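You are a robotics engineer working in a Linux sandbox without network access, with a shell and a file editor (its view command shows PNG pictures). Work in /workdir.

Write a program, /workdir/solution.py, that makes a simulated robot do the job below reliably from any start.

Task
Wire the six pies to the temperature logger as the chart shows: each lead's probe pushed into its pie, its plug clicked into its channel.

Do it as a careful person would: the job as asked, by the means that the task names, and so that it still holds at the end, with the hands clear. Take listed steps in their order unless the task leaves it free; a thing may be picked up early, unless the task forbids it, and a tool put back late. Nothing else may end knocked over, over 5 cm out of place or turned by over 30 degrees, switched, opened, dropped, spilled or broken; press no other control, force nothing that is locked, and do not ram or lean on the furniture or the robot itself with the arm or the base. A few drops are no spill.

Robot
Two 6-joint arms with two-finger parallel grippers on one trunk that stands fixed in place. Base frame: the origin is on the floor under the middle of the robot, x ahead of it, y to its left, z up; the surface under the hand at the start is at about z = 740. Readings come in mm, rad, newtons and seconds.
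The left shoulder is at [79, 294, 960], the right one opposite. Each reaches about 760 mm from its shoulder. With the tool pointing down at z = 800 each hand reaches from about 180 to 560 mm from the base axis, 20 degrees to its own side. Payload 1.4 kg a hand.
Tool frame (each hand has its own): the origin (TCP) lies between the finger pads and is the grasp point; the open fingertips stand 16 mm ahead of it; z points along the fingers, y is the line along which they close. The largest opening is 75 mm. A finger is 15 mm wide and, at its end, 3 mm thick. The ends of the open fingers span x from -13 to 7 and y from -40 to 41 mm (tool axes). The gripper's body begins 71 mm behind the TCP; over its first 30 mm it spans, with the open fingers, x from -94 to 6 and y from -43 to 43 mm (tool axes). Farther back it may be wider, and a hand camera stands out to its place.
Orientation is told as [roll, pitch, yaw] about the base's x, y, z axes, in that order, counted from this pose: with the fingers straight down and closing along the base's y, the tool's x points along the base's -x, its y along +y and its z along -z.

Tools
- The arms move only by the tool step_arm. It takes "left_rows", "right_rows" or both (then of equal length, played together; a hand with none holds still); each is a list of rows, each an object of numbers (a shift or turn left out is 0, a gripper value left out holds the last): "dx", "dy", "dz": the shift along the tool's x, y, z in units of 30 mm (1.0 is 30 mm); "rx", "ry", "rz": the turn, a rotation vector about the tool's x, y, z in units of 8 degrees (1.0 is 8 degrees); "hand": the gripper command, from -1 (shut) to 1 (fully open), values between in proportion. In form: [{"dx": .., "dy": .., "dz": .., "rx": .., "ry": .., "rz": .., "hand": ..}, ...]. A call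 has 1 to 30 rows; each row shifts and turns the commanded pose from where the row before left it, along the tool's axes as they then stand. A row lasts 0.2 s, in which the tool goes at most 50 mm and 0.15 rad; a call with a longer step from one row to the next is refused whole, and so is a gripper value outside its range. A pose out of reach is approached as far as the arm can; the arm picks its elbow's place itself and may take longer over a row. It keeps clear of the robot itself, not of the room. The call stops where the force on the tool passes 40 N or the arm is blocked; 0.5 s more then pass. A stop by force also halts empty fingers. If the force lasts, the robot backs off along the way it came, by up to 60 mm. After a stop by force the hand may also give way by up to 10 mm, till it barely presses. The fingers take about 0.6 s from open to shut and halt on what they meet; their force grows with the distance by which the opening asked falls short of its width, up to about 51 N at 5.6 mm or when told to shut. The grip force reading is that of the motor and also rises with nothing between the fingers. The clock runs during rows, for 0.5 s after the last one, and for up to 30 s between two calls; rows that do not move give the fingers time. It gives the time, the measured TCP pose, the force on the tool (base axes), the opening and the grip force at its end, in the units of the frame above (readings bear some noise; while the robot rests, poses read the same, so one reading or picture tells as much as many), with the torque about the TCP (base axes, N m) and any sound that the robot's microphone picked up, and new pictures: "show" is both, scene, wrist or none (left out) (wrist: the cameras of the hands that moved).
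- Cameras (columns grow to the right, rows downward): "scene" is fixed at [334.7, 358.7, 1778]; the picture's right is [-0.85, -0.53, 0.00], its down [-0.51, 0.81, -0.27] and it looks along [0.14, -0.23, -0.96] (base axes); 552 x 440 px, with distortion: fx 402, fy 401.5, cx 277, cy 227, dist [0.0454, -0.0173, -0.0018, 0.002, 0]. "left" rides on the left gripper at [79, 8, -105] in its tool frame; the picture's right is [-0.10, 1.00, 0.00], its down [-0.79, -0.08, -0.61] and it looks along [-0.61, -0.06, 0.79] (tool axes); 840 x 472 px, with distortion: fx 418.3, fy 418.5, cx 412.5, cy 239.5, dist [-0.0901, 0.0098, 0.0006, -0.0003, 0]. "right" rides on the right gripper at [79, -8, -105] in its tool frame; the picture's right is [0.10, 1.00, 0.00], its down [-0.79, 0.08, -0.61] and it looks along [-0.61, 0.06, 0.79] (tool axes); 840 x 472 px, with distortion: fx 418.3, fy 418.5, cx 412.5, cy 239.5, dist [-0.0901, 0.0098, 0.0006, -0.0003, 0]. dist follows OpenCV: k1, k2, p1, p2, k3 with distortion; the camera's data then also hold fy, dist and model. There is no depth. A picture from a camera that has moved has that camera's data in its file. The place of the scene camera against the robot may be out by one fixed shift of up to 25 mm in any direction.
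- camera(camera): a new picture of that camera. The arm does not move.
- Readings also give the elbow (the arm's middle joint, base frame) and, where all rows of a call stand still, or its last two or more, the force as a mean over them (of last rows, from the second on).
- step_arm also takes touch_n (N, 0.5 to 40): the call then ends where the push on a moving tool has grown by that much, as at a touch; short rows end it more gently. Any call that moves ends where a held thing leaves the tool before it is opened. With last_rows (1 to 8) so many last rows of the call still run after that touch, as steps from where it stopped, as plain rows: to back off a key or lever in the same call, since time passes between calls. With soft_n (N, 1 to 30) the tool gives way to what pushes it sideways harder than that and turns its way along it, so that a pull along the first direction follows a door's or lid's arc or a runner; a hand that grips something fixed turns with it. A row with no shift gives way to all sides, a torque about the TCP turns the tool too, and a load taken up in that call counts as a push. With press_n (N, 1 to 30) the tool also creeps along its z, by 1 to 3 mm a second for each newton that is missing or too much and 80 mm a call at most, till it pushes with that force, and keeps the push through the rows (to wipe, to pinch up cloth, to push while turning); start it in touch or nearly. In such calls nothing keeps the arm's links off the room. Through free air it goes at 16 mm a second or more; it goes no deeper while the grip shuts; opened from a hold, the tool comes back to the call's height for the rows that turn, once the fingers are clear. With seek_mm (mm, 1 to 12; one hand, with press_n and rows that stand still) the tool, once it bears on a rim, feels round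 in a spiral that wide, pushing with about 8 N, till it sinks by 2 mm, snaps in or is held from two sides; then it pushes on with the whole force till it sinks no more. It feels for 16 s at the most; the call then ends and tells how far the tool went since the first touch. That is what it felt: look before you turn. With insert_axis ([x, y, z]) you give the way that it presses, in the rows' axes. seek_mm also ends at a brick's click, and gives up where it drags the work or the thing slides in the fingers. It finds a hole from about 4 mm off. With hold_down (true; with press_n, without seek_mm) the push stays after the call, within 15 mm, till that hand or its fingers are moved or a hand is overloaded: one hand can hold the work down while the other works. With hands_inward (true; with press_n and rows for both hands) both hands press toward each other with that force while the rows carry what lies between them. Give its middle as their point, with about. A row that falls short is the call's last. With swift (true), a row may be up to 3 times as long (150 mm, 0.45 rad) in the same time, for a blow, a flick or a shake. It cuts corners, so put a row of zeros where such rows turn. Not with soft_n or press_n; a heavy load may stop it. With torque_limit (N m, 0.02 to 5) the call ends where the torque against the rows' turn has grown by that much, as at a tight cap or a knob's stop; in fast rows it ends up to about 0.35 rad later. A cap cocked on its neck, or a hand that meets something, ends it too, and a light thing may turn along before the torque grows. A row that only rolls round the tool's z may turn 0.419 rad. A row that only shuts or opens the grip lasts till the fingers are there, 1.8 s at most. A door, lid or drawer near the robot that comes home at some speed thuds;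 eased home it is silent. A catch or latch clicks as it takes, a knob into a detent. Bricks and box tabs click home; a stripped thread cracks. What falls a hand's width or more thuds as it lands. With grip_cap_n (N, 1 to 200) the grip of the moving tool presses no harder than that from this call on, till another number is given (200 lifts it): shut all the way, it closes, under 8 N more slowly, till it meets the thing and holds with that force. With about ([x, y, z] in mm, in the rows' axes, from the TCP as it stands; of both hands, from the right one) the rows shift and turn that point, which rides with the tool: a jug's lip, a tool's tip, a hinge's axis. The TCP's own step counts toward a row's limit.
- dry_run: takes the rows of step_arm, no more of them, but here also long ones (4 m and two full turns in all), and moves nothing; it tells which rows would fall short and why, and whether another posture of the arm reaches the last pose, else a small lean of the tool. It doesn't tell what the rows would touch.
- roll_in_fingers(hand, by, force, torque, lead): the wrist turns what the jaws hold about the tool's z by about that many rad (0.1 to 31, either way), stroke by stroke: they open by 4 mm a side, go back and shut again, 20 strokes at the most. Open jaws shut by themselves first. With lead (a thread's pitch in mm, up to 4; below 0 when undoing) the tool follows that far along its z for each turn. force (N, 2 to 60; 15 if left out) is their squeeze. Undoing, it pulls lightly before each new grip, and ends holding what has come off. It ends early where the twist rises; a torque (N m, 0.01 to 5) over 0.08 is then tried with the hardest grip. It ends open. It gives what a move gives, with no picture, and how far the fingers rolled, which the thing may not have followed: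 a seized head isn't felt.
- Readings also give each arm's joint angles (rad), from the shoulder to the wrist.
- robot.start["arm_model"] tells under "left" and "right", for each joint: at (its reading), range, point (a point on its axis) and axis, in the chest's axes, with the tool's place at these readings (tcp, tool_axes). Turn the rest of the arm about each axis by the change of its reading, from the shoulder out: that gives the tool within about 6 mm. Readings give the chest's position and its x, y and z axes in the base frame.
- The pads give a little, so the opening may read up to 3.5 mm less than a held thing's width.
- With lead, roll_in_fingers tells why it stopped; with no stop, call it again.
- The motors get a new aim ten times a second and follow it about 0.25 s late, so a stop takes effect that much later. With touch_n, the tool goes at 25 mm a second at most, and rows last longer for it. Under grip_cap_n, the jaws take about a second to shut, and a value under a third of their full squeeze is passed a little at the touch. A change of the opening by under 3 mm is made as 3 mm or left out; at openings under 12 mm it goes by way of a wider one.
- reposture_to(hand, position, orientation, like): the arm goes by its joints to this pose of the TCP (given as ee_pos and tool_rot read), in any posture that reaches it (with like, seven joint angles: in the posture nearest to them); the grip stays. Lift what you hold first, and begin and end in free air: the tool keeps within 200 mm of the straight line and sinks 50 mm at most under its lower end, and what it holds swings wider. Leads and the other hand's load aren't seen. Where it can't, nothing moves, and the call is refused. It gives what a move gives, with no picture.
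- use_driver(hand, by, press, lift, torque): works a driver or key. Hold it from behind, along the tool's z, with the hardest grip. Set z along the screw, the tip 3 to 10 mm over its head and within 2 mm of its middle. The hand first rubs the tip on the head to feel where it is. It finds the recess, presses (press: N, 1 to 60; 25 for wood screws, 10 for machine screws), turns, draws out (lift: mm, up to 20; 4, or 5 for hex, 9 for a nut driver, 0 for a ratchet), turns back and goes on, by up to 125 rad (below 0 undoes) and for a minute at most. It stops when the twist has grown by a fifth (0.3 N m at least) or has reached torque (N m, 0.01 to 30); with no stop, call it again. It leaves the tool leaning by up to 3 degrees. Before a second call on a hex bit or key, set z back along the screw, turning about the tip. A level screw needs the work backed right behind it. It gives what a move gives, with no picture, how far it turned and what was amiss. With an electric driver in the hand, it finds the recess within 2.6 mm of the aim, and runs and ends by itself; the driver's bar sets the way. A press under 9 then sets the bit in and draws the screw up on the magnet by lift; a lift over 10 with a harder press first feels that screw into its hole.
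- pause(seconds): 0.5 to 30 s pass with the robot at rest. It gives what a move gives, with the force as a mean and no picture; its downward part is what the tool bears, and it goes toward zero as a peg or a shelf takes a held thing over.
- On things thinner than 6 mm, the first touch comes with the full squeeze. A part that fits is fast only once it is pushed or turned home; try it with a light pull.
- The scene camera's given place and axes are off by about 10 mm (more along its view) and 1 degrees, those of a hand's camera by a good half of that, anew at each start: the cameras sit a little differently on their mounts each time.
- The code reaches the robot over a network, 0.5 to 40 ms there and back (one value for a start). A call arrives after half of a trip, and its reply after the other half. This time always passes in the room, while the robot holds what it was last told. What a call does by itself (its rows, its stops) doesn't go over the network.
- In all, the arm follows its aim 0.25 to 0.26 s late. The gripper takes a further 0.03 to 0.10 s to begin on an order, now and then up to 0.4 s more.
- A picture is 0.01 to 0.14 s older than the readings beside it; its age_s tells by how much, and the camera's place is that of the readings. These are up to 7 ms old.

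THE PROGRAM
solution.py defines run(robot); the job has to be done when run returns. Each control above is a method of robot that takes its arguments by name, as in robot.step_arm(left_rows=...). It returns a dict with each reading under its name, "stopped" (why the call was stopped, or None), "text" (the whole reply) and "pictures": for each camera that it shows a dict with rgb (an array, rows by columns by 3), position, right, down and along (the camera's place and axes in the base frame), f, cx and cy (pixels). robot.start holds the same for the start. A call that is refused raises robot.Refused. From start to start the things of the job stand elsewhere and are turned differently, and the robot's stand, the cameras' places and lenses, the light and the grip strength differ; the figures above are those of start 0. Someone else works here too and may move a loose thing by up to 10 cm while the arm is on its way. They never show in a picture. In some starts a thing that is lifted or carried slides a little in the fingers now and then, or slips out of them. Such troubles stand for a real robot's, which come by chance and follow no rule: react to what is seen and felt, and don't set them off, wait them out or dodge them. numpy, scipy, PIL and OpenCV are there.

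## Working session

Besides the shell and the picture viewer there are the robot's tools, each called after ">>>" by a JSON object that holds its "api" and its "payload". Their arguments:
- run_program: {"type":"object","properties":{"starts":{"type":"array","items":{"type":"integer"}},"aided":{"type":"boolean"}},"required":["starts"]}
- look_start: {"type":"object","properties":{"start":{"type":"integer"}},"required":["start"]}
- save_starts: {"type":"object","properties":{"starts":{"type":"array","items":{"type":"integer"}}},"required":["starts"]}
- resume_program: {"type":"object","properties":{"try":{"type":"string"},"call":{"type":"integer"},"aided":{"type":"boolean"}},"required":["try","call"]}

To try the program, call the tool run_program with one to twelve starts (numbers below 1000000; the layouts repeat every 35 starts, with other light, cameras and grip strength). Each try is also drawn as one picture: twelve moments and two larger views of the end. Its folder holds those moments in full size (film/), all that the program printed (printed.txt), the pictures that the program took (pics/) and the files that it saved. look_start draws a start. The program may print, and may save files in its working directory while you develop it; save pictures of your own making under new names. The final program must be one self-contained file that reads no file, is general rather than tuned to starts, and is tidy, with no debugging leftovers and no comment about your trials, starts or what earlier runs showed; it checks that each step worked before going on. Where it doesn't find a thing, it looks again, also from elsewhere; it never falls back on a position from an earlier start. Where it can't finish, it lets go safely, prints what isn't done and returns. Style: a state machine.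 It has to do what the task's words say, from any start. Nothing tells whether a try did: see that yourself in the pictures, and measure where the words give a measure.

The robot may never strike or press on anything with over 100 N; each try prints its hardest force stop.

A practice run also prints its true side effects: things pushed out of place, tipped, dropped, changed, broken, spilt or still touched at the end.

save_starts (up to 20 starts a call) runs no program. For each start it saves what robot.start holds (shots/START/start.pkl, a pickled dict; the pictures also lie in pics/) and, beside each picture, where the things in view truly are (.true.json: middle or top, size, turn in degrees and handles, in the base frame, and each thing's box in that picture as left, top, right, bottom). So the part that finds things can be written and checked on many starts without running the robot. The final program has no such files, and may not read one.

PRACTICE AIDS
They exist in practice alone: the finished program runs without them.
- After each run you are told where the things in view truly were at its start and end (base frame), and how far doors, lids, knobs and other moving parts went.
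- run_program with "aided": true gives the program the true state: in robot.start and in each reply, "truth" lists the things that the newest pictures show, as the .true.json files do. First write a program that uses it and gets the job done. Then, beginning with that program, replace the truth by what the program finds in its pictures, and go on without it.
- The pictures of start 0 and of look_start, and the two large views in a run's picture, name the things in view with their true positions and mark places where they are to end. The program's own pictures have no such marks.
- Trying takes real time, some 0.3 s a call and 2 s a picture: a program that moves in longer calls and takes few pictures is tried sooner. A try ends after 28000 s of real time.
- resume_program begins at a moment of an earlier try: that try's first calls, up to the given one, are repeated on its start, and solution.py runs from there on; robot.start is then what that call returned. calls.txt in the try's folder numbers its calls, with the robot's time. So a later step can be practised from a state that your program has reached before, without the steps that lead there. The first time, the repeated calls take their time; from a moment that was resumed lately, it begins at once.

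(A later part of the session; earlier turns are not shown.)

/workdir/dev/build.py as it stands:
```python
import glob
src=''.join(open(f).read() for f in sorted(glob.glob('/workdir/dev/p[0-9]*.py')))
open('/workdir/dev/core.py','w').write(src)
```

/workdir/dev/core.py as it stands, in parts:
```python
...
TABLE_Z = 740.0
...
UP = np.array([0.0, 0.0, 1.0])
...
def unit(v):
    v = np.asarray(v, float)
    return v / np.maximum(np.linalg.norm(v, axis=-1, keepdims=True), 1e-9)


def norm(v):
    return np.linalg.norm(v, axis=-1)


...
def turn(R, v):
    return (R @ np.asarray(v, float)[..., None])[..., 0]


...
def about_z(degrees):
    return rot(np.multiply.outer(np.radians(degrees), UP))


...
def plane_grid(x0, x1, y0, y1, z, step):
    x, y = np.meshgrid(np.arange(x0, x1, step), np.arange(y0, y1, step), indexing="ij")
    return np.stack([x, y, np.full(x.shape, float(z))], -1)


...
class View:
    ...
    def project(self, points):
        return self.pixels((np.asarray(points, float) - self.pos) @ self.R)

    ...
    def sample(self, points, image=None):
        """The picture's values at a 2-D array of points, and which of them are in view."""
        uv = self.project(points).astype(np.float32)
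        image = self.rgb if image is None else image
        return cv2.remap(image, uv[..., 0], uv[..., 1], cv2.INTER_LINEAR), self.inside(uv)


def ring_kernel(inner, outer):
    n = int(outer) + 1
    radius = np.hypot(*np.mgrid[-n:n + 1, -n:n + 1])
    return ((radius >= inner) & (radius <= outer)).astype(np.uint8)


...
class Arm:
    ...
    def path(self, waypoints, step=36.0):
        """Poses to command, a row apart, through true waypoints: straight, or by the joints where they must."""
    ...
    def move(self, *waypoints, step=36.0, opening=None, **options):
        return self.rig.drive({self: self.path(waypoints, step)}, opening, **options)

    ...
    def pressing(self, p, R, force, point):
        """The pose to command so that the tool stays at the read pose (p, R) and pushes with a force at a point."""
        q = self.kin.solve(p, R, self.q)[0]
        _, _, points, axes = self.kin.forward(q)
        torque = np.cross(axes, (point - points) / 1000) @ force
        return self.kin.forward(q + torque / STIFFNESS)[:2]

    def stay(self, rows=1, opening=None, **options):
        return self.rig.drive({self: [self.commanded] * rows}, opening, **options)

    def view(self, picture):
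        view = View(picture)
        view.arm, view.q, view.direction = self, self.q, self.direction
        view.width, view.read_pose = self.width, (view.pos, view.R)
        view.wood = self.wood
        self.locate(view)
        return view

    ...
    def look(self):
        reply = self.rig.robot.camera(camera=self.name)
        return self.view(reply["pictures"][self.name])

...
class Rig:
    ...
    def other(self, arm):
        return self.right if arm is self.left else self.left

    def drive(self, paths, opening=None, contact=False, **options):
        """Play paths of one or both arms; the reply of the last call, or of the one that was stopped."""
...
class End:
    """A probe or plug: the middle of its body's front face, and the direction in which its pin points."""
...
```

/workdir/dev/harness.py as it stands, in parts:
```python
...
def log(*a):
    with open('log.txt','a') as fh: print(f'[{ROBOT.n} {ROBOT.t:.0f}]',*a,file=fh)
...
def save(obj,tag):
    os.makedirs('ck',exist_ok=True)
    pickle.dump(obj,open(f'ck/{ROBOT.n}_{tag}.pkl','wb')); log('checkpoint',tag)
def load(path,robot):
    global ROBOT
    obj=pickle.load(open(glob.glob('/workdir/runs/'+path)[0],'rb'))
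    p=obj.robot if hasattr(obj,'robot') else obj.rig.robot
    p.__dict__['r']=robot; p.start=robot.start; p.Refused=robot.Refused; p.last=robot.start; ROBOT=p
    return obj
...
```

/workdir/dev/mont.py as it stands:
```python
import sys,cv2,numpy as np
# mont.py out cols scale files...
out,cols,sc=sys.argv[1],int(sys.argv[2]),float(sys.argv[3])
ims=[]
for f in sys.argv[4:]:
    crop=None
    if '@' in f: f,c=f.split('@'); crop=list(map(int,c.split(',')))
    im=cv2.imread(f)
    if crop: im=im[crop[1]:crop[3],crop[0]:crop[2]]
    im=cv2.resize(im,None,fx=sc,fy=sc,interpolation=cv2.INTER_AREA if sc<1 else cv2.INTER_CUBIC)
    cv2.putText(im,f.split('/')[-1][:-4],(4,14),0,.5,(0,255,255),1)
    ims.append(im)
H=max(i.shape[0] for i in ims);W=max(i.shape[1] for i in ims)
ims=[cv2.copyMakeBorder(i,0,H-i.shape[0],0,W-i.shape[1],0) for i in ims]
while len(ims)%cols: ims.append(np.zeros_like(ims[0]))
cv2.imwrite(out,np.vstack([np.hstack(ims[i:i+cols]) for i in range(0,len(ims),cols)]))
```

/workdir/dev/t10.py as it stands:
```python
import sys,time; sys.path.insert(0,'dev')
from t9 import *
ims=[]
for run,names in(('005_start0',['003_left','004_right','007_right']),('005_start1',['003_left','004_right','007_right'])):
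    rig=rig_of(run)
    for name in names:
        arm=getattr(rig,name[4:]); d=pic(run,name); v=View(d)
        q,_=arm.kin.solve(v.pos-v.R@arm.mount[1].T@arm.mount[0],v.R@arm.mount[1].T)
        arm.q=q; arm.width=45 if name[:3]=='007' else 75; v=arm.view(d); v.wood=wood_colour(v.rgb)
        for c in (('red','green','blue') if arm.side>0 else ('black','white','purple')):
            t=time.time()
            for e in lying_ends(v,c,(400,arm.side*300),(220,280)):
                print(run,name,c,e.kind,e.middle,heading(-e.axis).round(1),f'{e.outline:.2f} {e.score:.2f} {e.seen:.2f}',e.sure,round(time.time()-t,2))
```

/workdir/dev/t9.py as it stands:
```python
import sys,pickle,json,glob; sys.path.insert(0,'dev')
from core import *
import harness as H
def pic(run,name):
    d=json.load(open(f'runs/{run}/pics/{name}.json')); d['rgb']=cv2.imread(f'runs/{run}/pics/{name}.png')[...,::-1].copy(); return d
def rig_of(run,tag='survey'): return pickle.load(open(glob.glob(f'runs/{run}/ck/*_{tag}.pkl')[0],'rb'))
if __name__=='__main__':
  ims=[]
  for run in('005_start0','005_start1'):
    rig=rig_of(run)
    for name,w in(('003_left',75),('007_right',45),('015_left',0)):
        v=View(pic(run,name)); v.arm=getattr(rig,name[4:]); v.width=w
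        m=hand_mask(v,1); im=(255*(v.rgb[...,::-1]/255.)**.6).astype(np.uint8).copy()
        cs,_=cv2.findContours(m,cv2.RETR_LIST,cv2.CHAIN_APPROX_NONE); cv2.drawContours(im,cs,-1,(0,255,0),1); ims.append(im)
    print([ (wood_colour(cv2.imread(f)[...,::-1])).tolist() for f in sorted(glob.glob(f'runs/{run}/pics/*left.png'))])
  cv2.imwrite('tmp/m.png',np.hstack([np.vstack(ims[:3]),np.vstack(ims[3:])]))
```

```bash
cd /workdir; R=runs/010_start1; cat $R/log.txt | grep -v '\] \[\]' | cut -c1-200; python3 dev/mont.py tmp/m.png 6 .7 $R/dbg/*push*
```

```text
[134 117] aim 6 tip [1.6 0.3 3.6] lean [-0.6 -0.3] read tip [1.1 3.2 5.7] F [ 3.5 -0.1 -0.8]
[136 118] aim 6 tip [-1.5  2.9  0.7] lean [-0.3 -0.4] read tip [-1.7  5.5  2.4] F [1.8 0.5 0.8]
[138 119] aim 6 tip [-1.6  3.4  1.3] lean [-0.3 -0.4] read tip [-1.6  6.1  3.3] F [ 0.  -0.1  0. ]
[141 121] push 6 tip [-1.3  3.3 -0.4] lean [-0.3 -0.4] read tip [-1.6  4.6  0.8] F [-2.   0.1  7. ]
[143 122] push 6 tip [-1.3  3.3 -0.4] lean [-0.3 -0.4] read tip [-1.9  4.6  0.5] F [-1.7  1.   9.3]
[145 123] aim 6 tip [-4.4  3.5  0.1] lean [-0.8 -0.4] read tip [-3.   4.5  2. ] F [-1.6  0.5 -1.1]
[147 124] aim 6 tip [0.9 1.1 0.8] lean [-0.1 -0.6] read tip [0.4 3.2 2.7] F [0.1 0.1 1.9]
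[149 125] aim 6 tip [-0.4  0.6  0.2] lean [-0.3 -0.6] read tip [-1.1  3.5  2.6] F [ 0.8  0.4 -0.2]
[152 127] push 5 tip [-1.2  1.2 -1.1] lean [-0.1 -0.9] read tip [-1.5  2.8  0.7] F [-3.  -0.5  3.4]
[154 128] push 5 tip [-0.4  0.1 -3.8] lean [ 0.2 -1.1] read tip [-0.9  2.9 -2.5] F [1.4 0.1 2.9]
[154 128] checkpoint entered
[156 129] push 5 tip [-0.3  0.1 -7.2] lean [ 0.  -1.1] read tip [-1.3  2.6 -6.6] F [ 0.8 -0.5  4.7]
[158 131] push 5 tip [ 0.4 -0.1 -9.1] lean [ 0.1 -1.2] read tip [-1.9  1.8 -9.4] F [-1.1  0.1 10.8]
[160 132] push 0 tip [ -4.1   2.1 -12.1] lean [-0.6 -0.7] read tip [ -3.8   2.2 -12.2] F [-1.2 -0.5 14.9]
[162 133] push 0 tip [ -6.8   1.7 -16. ] lean [-1.  -0.8] read tip [ -6.9   1.6 -16.1] F [-1.8 -1.5 18.7]
[162 133] checkpoint pushed
```

View /workdir/tmp/m.png

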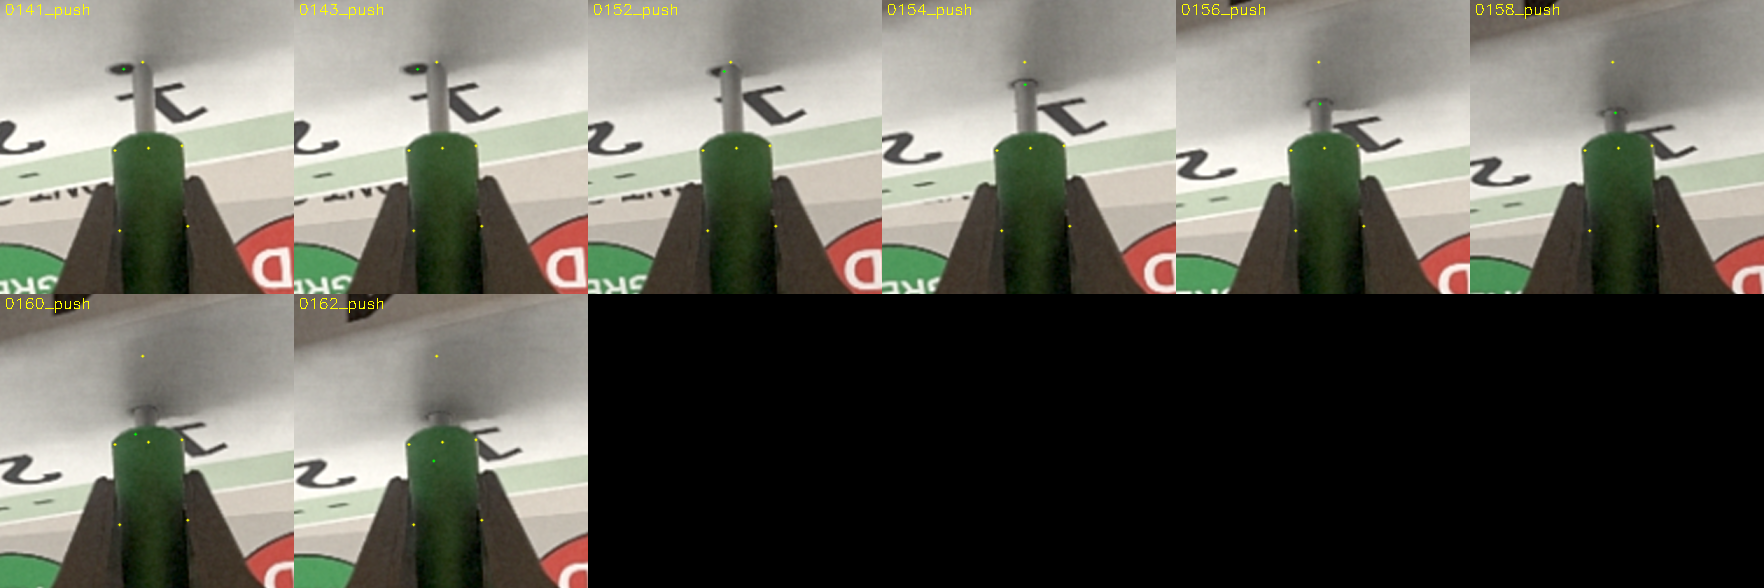

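```bash
cd /workdir; cat > solution.py <<'E'
import sys; sys.path.insert(0,'/workdir/dev')
from core import *
import harness as H, time, pickle
def extra(r): return [l for l in r['text'].split('\n') if not l.startswith(('left','right','chest','t:','stops so'))]
def run(robot):
    rig=H.load('010_start1/ck/*_pushed.pkl',robot)
    G,T=rig.arms
    b=np.radians(44.5); held=End('plug',np.array([6.0,0,26.3]),np.array([np.sin(b),0,np.cos(b)]))
    p0,R0=G.read_pose
    for f in (22,25,28,31,34):
        p,_=G.read_pose
        r=rig.drive({G:[G.pressing(p-UP*1,R0,-UP*f,p+R0@held.tip)]*3},contact=True); H.log(f,G.read_pose[0],G.force,extra(r))
        G.look()
        if r['stopped'] or 'click' in r['text']: break
    H.save(rig,'clicked')
    p,_=G.read_pose
    for f in (15,5,0,-3):
        p,_=G.read_pose
        r=rig.drive({G:[G.pressing(p,R0,-UP*f,p+R0@held.tip)]*3},contact=True); H.log(f,G.read_pose[0],G.force,extra(r))
        G.look()
    G.stay(2,opening=22); G.look()
    p,R=G.pose
    G.move((p-R[:,2]*30+UP*10,R)); G.look()
    G.move((p-R[:,2]*100+UP*20,R)); G.look()
    H.save(rig,'free')
E
true
```

```text
(no output)
```

>>> {"api": "resume_program", "payload": {"try": "010_start1", "call": 162}}

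```text
start 1: the program crashed; ended at 138 s after 9 calls; force stops 0; side effects: lg green lead plug is still touched; lg green lead is still touched; picture: runs/011_start1/film.png
truly, at the start (base frame, mm): red lead middle [410.0, 470.0, 743.0]; red probe middle [275.0, 465.0, 746.0], turned -80.0 degrees; red plug middle [288.0, 429.0, 746.0], turned -80.0 degrees; blue lead middle [503.0, 339.0, 744.0]; blue probe middle [375.0, 387.0, 746.0], turned -102.0 degrees; blue plug middle [378.0, 345.0, 746.0], turned -106.0 degrees; green lead middle [436.0, 317.0, 743.0]; green probe middle [303.0, 304.0, 746.0], turned -76.0 degrees; green plug middle [317.0, 269.0, 746.0], turned -76.0 degrees; black lead middle [473.0, -164.0, 743.0]; black probe middle [342.0, -135.0, 746.0], turned -94.0 degrees; black plug middle [345.0, -173.0, 746.0], turned -94.0 degrees; white lead middle [365.0, -208.0, 743.0]; white probe middle [238.0, -164.0, 746.0], turned -101.0 degrees; white plug middle [237.0, -203.0, 746.0], turned -101.0 degrees; purple lead middle [431.0, -257.0, 744.0]
truly, at the end (base frame, mm): red lead middle [410.0, 470.0, 743.0]; red probe middle [275.0, 465.0, 746.0], turned -80.0 degrees; red plug middle [288.0, 429.0, 746.0], turned -80.0 degrees; blue lead middle [503.0, 335.0, 743.0]; blue probe middle [375.0, 387.0, 746.0], turned -102.0 degrees; blue plug middle [378.0, 341.0, 746.0], turned -110.0 degrees; green lead middle [498.0, 215.0, 785.0]; green probe middle [343.0, 295.0, 746.0], turned 64.0 degrees; green plug middle [471.0, 160.0, 807.0], turned -125.0 degrees; black lead middle [473.0, -164.0, 743.0]; black probe middle [342.0, -135.0, 746.0], turned -94.0 degrees; black plug middle [345.0, -173.0, 746.0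], turned -94.0 degrees; white lead middle [365.0, -208.0, 743.0]; white probe middle [238.0, -164.0, 746.0], turned -101.0 degrees; white plug middle [237.0, -203.0, 746.0], turned -101.0 degrees; purple lead middle [431.0, -257.0, 744.0]
Traceback (most recent call last):
  File "solution.py", line 19, in run
    r=rig.drive({G:[G.pressing(p,R0,-UP*f,p+R0@held.tip)]*3},contact=True); H.log(f,G.read_pose[0],G.force,extra(r))
  File "/workdir/dev/core.py", line 464, in drive
    reply = self.robot.step_arm(**rows, **options)
  File "/workdir/dev/harness.py", line 16, in f
    o=getattr(s.r,name)(**k); s.n+=1; s.note(o)
Refused: row 1 steps farther than a row can; nothing moved
```

```bash
cd /workdir; R=runs/011_start1; cat $R/log.txt | cut -c1-260; python3 dev/mont.py tmp/m.png 4 1 $(ls $R/pics/*.png | grep -v scene | tail -12 | sed 's/$/@200,0,660,330/')
```

```text
[163 134] 22 [449.6 158.5 823. ] [ 0.8 -1.5 19.2] ['heard: snap']
[165 135] 25 [447.5 158.2 817.6] [-0.5  0.1 25.3] []
[167 136] 28 [446.6 157.8 816. ] [ 0.4 -0.2 29.8] []
[169 138] 31 [454.5 155.7 831. ] [-4.2  3.2  8.3] ['stopped in row 3 (left hand): the arm was blocked; the commanded pose is now the measured one']
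[170 138] checkpoint clicked
```

View /workdir/tmp/m.png

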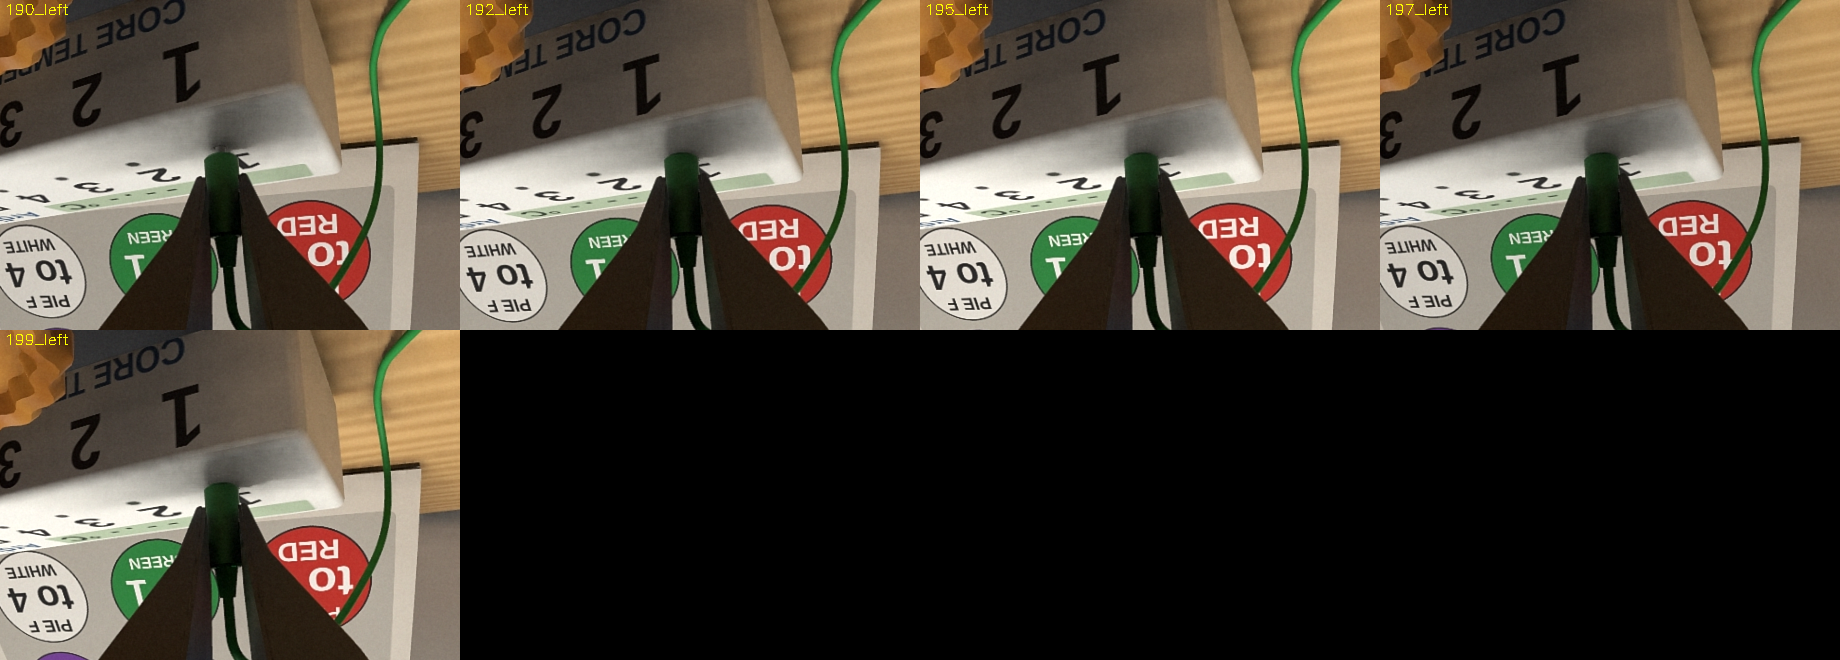

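```bash
cd /workdir
rm dev/p3z_held.py; cat > dev/p3_ends.py <<'E'


# ---------------------------------------------------------------- the leads' ends in pictures

# Logarithms of red/green and blue/green, less those of the table's wood.
TINTS = {"wood": (0, 0), "crust": (.3, -.35), "grey": (-.17, .36), "red": (.85, .3), "green": (-.9, -.13),
         "blue": (-.6, 1.0), "purple": (.4, 1.35)}
BODY_RADIUS = 5.75
BODY_LENGTH = {"plug": 27.0, "probe": 34.0}
PIN_LENGTH = {"plug": 15.0, "probe": 32.0}
PIN_RADIUS = {"plug": 1.8, "probe": 1.5}
AXIS_Z = TABLE_Z + BODY_RADIUS           # height of the axis of an end that lies on the table


def wood_colour(rgb):
    pixels = rgb[::4, ::4].reshape(-1, 3) + 1.0
    red, blue = np.log(pixels[:, [0, 2]] / pixels[:, [1]]).T
    wood = (red > .05) & (red < .5) & (blue < -.3) & (blue > -.8) & (pixels[:, 1] > 45)
    return np.median(pixels[wood], 0) if wood.sum() > 500 else None


def ramp(x):
    return np.clip(x + .5, 0, 1)


def hand_parts(width):
    """Corners of the convex parts of a gripper in its tool frame: both fingers and the body."""
    finger = np.array([[6, 0, 16], [6, 3.5, 16], [-4, 0, 16], [-4, 3.5, 16], [6, 0, -75], [6, 31, -55],
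                       [6, 31, -75], [-80, 0, -58], [-70, 34, -50], [-60, 34, -75]]) + [0, width / 2, 0]
    body = np.array(list(itertools.product((-94, 0), (-60, 60), (-57, -100))))
    return [finger, finger * [1, -1, 1], body]


def hand_mask(view):
    """Where a picture shows the camera's own gripper."""
    p, R = view.arm.camera_mount
    mask = np.zeros(view.rgb.shape[:2], np.uint8)
    for corners in hand_parts(view.width):
        cv2.fillConvexPoly(mask, cv2.convexHull(np.int32(np.round(view.pixels((corners - p) @ R)))), 1)
    return mask


class End:
    """A probe or plug: the middle of its body's front face, and the direction in which its pin points."""

    def __init__(self, kind, front, axis):
        self.kind, self.front, self.axis = kind, front, axis

    def along(self, distance):
        return self.front + np.multiply.outer(distance, self.axis)

    @property
    def tip(self):
        return self.along(PIN_LENGTH[self.kind])

    @property
    def middle(self):
        return self.along(-BODY_LENGTH[self.kind] / 2)

    @property
    def rear(self):
        return self.along(-BODY_LENGTH[self.kind])

    def carried(self, p, R):
        """This end, given in the frame (p, R), in the base frame."""
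        return End(self.kind, p + turn(R, self.front), turn(R, self.axis))

    def strip(self, view, along, across):
        """Points beside the axis, as a camera sees it."""
        points = self.along(along)
        return points + np.asarray(across)[..., None] * unit(np.cross(points - view.pos, self.axis))


def outline_of(kind):
    """Rows of: along, across, radius by which it bulges along, outward along and across, weight."""
    length, pin, r = BODY_LENGTH[kind], PIN_LENGTH[kind], BODY_RADIUS
    half = [(s, r, 0, 0, 1, 1) for s in np.linspace(2.5 - length, -2, 9)]
    half += [(0, t, np.sqrt((r - .3) ** 2 - t * t), 1, .2, 1.5) for t in (2.8, 3.5, 4.2)]
    half += [(-length, t, -np.sqrt((r - .3) ** 2 - t * t), -1, .2, 1.5) for t in (4.3, 4.8)]
    half += [(-length - s, 3.7 - .105 * s, 0, 0, 1, 1) for s in (4.5, 6.5, 8.5)]
    half += [(s, PIN_RADIUS[kind], 0, 0, 1, .7) for s in np.linspace(5, pin - 4, 5)] + [(pin - .3, .3, 0, 1, 0, .5)]
    return np.vstack([half, np.array(half) * [1, -1, 1, 1, -1, 1]])


class Sight:
    """A view in which ends of one colour are sought.

    An end is sought among those that place(x) gives for stacks of parameters x, scaled to about a mm."""

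    def __init__(self, view, colour):
        self.view = view
        self.image = cv2.GaussianBlur(view.rgb.astype(np.float32), (0, 0), .7)
        ratio = np.log((self.image + 3) / np.float32(view.wood + 3))
        tint = ratio[..., [0, 2]] - ratio[..., [1]]
        distance = {name: norm(tint - np.float32(centre)) for name, centre in TINTS.items()}

        def share(*names):
            nearest = lambda inside: np.min([d for name, d in distance.items() if (name in names) == inside], 0)
            return ramp((nearest(False) - nearest(True)) / .3)

        self.grey, self.wood = share("grey"), share("wood", "crust")
        brightness = cv2.morphologyEx(ratio.mean(-1), cv2.MORPH_OPEN, ring_kernel(0, 3.2))
        if colour == "white":
            self.own = self.grey * ramp((brightness + .05) / .3)
        elif colour == "black":
            self.own = share("grey", "wood") * ramp((tint[..., 1] - .07) / .12) * ramp(-(brightness + .35) / .3)
        else:
            self.own = share(colour)
        self.shown = 1 - np.float32(hand_mask(view))

    def outline(self, end):
        """Points of the outline of a stack of ends, their outward directions, and their weights where in view."""
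        along, across, bulge, out_along, out_across, weight = outline_of(end.kind).T
        axis = end.axis[:, None]
        points = end.front[:, None] + along[:, None] * axis
        sight = unit(points - self.view.pos)
        sideways = np.cross(sight, axis)
        sine = np.maximum(norm(sideways), .35)[..., None]
        points = points + (bulge[:, None] * np.sqrt(1 - np.minimum(sine, 1) ** 2) * axis + across[:, None] * sideways) / sine
        shown, seen = self.view.sample(points, self.shown)
        return points, (out_along[:, None] * axis + out_across[:, None] * sideways) / sine, weight * shown * seen

    def quality(self, end, gap=1.0):
        """How well the picture shows the outlines of a stack of ends, from 0 to 1, and the share of them in view."""
        points, outward, weight = self.outline(end)
        table = outline_of(end.kind)
        layers = np.dstack([self.image, self.own])
        inner, outer = (self.view.sample(points + sign * gap * outward, layers)[0] for sign in (-1, 1))
        edge = np.tanh(3 * norm(inner[..., :3] - outer[..., :3]) / (norm(inner[..., :3] + outer[..., :3]) / 2 + 40))
        painted = .5 * edge * (.3 + .7 * inner[..., 3]) + .5 * (inner[..., 3] - outer[..., 3])
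        value = np.where(table[:, 0] <= 0, painted, edge)
        seen = weight.sum(1) / table[:, 5].sum()
        return np.sum(value * weight, 1) / table[:, 5].sum() / (.7 * seen + .3), seen

    def search(self, place, spans):
        """The best parameters on a grid of unit steps, and their quality."""
        trials = np.array(list(itertools.product(*[np.arange(-n, n + 1.0) for n in spans])))
        scores = self.quality(place(trials))[0] - .03 * np.sum((trials / np.maximum(spans, 1)) ** 2, 1)
        return trials[scores.argmax()], scores.max()

    def refine(self, place, x, spread):
        """Parameters near x that put the outline on the picture's edges; spread is how far from 0 they may be."""
        for reach in (1.4, 1.0, .8):
            points, outward, weight = (part[0] for part in self.outline(place(x[None])))
            steps = np.linspace(-reach, reach, 15)
            profile = self.view.sample(points[:, None] + steps[:, None] * outward[:, None], self.image)[0]
            slope = norm(np.gradient(profile, steps, axis=1)) ** 4 + 1e-3
            edges = self.view.project(points + (slope @ steps / slope.sum(1))[:, None] * outward)
            normals = self.view.project(points + outward) - self.view.project(points)
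            normals *= (np.sqrt(weight) * np.minimum(slope.max(1) ** .25 / 30, 1) / .15 / norm(normals) ** 2)[:, None]

            def misfit(x):
                r = np.sum((self.view.project(self.outline(place(x[None]))[0][0]) - edges) * normals, 1)
                return np.r_[r / (1 + r * r / 4) ** .25, x / spread]

            x = least_squares(lambda dx: misfit(x + dx), np.zeros(len(x)), diff_step=None, max_nfev=6).x + x
        return x

    def steel(self, end, first, last):
        """How much greyer than its sides a stretch of the axis ahead of the body is; NaN if it is hidden."""
        points = end.strip(self.view, np.arange(first, last)[:, None], [[-4.5, -1, 0, 1, 4.5]])
        shown, seen = self.view.sample(points, self.shown)
        seen = (seen & (shown > .5)).all(1)
        grey = self.view.sample(points, self.grey)[0][seen]
        return np.mean(grey[:, 1:4].max(1) - grey[:, [0, 4]].min(1)) if seen.mean() > .5 else np.nan


def single(ends):
    return End(ends.kind, ends.front[0], ends.axis[0])


def level_end(kind, middle, yaw):
    """Placing of an end that lies level: along, across, and turned in steps of 4 degrees."""
    def place(x):
        axis = about_z(yaw + 4 * x[:, 2])[..., 0]
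        return End(kind, middle + x[:, :2] @ about_z(yaw).T[:2] + axis * BODY_LENGTH[kind] / 2, axis)
    return place


def lying_ends(sight, middle, half, z=AXIS_Z):
    """The ends that lie level in a patch, the clearest first."""
    grid = plane_grid(middle[0] - half[0], middle[0] + half[0], middle[1] - half[1], middle[1] + half[1], z, 1.5)
    own, seen = sight.view.sample(grid, sight.own * sight.shown)
    offsets = 1.5 * np.stack(np.mgrid[-11:12, -11:12], -1)
    yaws, responses = np.arange(0, 180, 12), []
    for yaw in yaws:
        along, across = np.abs(np.moveaxis(offsets @ about_z(yaw)[:2, :2], -1, 0))
        inner, outer = (along < 14) & (across < 4.5), (along < 14) & (across > 8) & (across < 12)
        responses.append(cv2.filter2D(own * seen, -1, inner / inner.sum() - 1.2 * outer / outer.sum()))
    best = np.max(responses, 0)
    peaks = np.argwhere((best == cv2.dilate(best, ring_kernel(0, 6))) & (best > .38))
    ends = []
    for i, j in sorted(peaks, key=lambda ij: -best[tuple(ij)])[:7]:
        yaw = yaws[np.argmax([response[i, j] for response in responses])]
        fits = []
        for kind, flip in itertools.product(BODY_LENGTH, (0, 180)):
            place = level_end(kind, grid[i, j], yaw + flip)
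            x, quality = sight.search(place, (6, 3, 3))
            end = single(place(x[None]))
            pin, needle = sight.steel(end, 5, 12), sight.steel(end, 20, 29)
            evidence = .15 * np.nan_to_num(pin) + .25 * np.nan_to_num(needle - .3) * (1 if kind == "probe" else -1)
            fits.append((quality + evidence, place, x, np.isfinite(pin + needle)))
        fits.sort(key=lambda fit: -fit[0])
        score, place, x, in_view = fits[0]
        if score > .4:
            stack = place(sight.refine(place, x, np.full(3, 9.0))[None])
            end = single(stack)
            end.quality, end.seen = (value[0] for value in sight.quality(stack))
            end.score, end.lead = score, score - fits[1][0]
            end.sure = in_view and end.seen > .7 and end.lead > .08
            ends.append(end)
    ends.sort(key=lambda end: -end.score)
    return [end for k, end in enumerate(ends) if all(norm(end.middle - other.middle) > 9 for other in ends[:k])]
E
python3 dev/build.py; sed -i "s/lying_ends(v,c,/lying_ends(Sight(v,c),/; s/{e.outline:.2f} {e.score:.2f} {e.seen:.2f}/q{e.quality:.2f} s{e.score:.2f} lead{e.lead:.2f} seen{e.seen:.2f}/; s/rig=rig_of(run)/rig=rig_of(run); rig.calibrate()/; s/arm.q=q;/arm.q=q; arm.wood=None;/" dev/t10.py; python3 dev/t10.py
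```

```text
005_start0 003_left red probe [414.7 501.3 745.8] 25.9 q0.61 s0.89 lead0.27 seen1.00 True 0.3
005_start0 003_left red plug [428.4 465.6 745.8] 26.6 q0.51 s0.72 lead0.27 seen0.66 False 0.3
005_start0 003_left green probe [474.8 293.7 745.8] -14.8 q0.58 s0.94 lead0.29 seen1.00 True 0.31
005_start0 003_left green plug [461.5 257.6 745.8] -14.6 q0.64 s0.88 lead0.23 seen1.00 True 0.31
005_start0 003_left blue probe [509.9 392.5 745.8] -21.5 q0.47 s0.77 lead0.13 seen1.00 True 0.26
005_start0 003_left blue plug [490.9 359.2 745.8] -21.6 q0.56 s0.74 lead0.19 seen1.00 True 0.26
005_start0 004_right black probe [ 387.  -111.9  745.8] -14.5 q0.43 s0.73 lead0.22 seen1.00 True 0.59
005_start0 004_right black plug [ 377.  -147.5  745.8] -14.4 q0.44 s0.71 lead0.12 seen1.00 True 0.59
005_start0 004_right black probe [ 397.6 -115.2  745.8] -16.0 q0.32 s0.62 lead0.09 seen1.00 True 0.59
005_start0 004_right black plug [ 428.4 -328.9  745.8] -33.3 q0.23 s0.47 lead0.02 seen1.00 False 0.59
005_start0 004_right white probe [ 461.4 -251.3  745.8] -172.7 q0.41 s0.74 lead0.15 seen0.70 False 0.49
005_start0 004_right white probe [ 553.5 -238.7  745.8] -178.7 q0.24 s0.55 lead0.00 seen1.00 False 0.49
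005_start0 004_right white probe [ 617.3 -235.7  745.8] 4.2 q0.26 s0.53 lead0.09 seen1.00 True 0.49
005_start0 004_right white probe [ 596.6 -241.2  745.8] 2.4 q0.23 s0.51 lead0.11 seen1.00 True 0.5
005_start0 004_right white probe [ 537.3 -247.8  745.8] 2.2 q0.24 s0.43 lead0.15 seen1.00 True 0.5
005_start0 004_right purple probe [ 436.9 -324.8  745.8] -16.7 q0.46 s0.83 lead0.25 seen1.00 True 0.25
005_start0 004_right purple plug [ 426.2 -360.7  745.8] -15.3 q0.49 s0.73 lead0.27 seen1.00 True 0.25
005_start0 007_right black probe [ 388.9 -113.3  745.8] -14.0 q0.40 s0.70 lead0.16 seen1.00 True 0.61
005_start0 007_right black plug [ 378.1 -148.9  745.8] -13.0 q0.38 s0.66 lead0.07 seen1.00 False 0.61
005_start0 007_right black plug [ 419.8 -323.7  745.8] 150.7 q0.28 s0.46 lead0.03 seen1.00 False 0.61
005_start0 007_right black probe [ 282.4 -201.   745.8] -89.7 q0.15 s0.45 lead0.09 seen1.00 True 0.61
005_start0 007_right black plug [ 411.  -359.4  745.8] 149.0 q0.31 s0.45 lead0.02 seen1.00 False 0.61
005_start0 007_right white probe [ 463.  -216.2  745.8] 8.1 q0.58 s0.90 lead0.06 seen1.00 False 0.26
005_start0 007_right white plug [ 471.1 -253.1  745.8] 5.8 q0.56 s0.80 lead0.26 seen0.94 True 0.26
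005_start0 007_right purple probe [ 436.1 -326.4  745.8] -16.5 q0.45 s0.82 lead0.22 seen1.00 True 0.27
005_start0 007_right purple plug [ 426.6 -362.7  745.8] -16.9 q0.51 s0.78 lead0.26 seen1.00 True 0.27
005_start1 003_left red plug [268.4 436.7 745.8] 12.1 q0.78 s0.77 lead0.04 seen0.73 False 0.42
005_start1 003_left red plug [266.3 474.9 745.8] 12.1 q0.71 s0.69 lead0.02 seen0.57 False 0.42
005_start1 003_left green probe [295.6 316.1 745.8] 15.9 q0.78 s1.03 lead0.40 seen1.00 True 0.56
005_start1 003_left green plug [302.4 278.9 745.8] 15.5 q0.79 s0.92 lead0.26 seen1.00 True 0.56
005_start1 003_left green plug [457.8 368.5 745.8] 4.5 q0.37 s0.43 lead0.06 seen1.00 False 0.56
005_start1 003_left blue probe [365.6 395.3 745.8] -9.9 q0.67 s0.96 lead0.31 seen1.00 True 0.49
005_start1 003_left blue plug [360.3 355.5 745.8] -13.4 q0.74 s0.94 lead0.27 seen1.00 True 0.49
005_start1 003_left blue plug [534.7 322.2 745.8] -170.0 q0.36 s0.54 lead0.01 seen1.00 False 0.49
005_start1 004_right black probe [ 352.2 -163.9  745.8] -179.3 q0.53 s0.86 lead0.25 seen1.00 True 0.55
005_start1 004_right black probe [ 358.  -126.6  745.8] -179.9 q0.56 s0.83 lead0.12 seen1.00 True 0.55
005_start1 004_right black probe [287.5 -51.3 745.8] -159.4 q0.25 s0.42 lead0.09 seen1.00 True 0.55
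005_start1 004_right black plug [ 393.2 -168.4  745.8] 167.7 q0.40 s0.40 lead0.09 seen1.00 True 0.55
005_start1 004_right white plug [ 421.4 -227.9  745.8] 6.3 q0.38 s0.67 lead0.16 seen0.89 True 0.6
005_start1 004_right white probe [ 377.6 -168.9  745.8] 4.8 q0.29 s0.60 lead0.09 seen1.00 True 0.6
005_start1 004_right white probe [ 309.5 -163.8  745.8] -1.7 q0.28 s0.54 lead0.15 seen1.00 True 0.6
005_start1 004_right white probe [ 351.2 -216.9  745.8] -12.4 q0.24 s0.53 lead0.01 seen1.00 False 0.6
005_start1 004_right white plug [ 438.4 -194.   745.8] -52.5 q0.41 s0.40 lead0.02 seen1.00 False 0.6
005_start1 004_right purple plug [ 324.6 -305.4  745.8] 22.8 q0.66 s0.84 lead0.31 seen1.00 True 0.27
005_start1 004_right purple probe [ 314.3 -268.6  745.8] 21.8 q0.59 s0.80 lead0.08 seen0.96 False 0.27
005_start1 007_right black probe [ 350.  -164.4  745.8] -179.0 q0.53 s0.89 lead0.05 seen1.00 False 0.63
005_start1 007_right black probe [ 352.2 -124.2  745.8] -2.9 q0.42 s0.77 lead0.17 seen1.00 True 0.63
005_start1 007_right black probe [ 395.2 -170.3  745.8] 177.4 q0.39 s0.66 lead0.14 seen1.00 True 0.63
005_start1 007_right white probe [ 300.  -170.7  745.8] 177.4 q0.34 s0.62 lead0.22 seen0.72 True 0.62
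005_start1 007_right white plug [ 438.6 -223.8  745.8] 28.3 q0.31 s0.55 lead0.19 seen1.00 True 0.62
005_start1 007_right white probe [ 376.8 -171.6  745.8] -0.1 q0.34 s0.53 lead0.07 seen1.00 False 0.62
005_start1 007_right white probe [ 352.3 -220.5  745.8] 167.7 q0.25 s0.52 lead0.06 seen1.00 False 0.62
005_start1 007_right white plug [ 438.8 -194.4  745.8] 117.2 q0.35 s0.47 lead0.06 seen1.00 False 0.62
005_start1 007_right white plug [ 593.8 -141.   745.8] 21.0 q0.38 s0.45 lead0.02 seen1.00 False 0.62
005_start1 007_right purple plug [ 324.1 -306.2  745.8] 22.7 q0.69 s0.82 lead0.18 seen0.98 False 0.34
005_start1 007_right purple probe [ 313.6 -269.4  745.8] -157.6 q0.65 s0.63 lead0.02 seen0.81 False 0.34
005_start1 007_right purple plug [ 478.2 -197.3  745.8] 168.8 q0.29 s0.42 lead0.16 seen1.00 True 0.34
```

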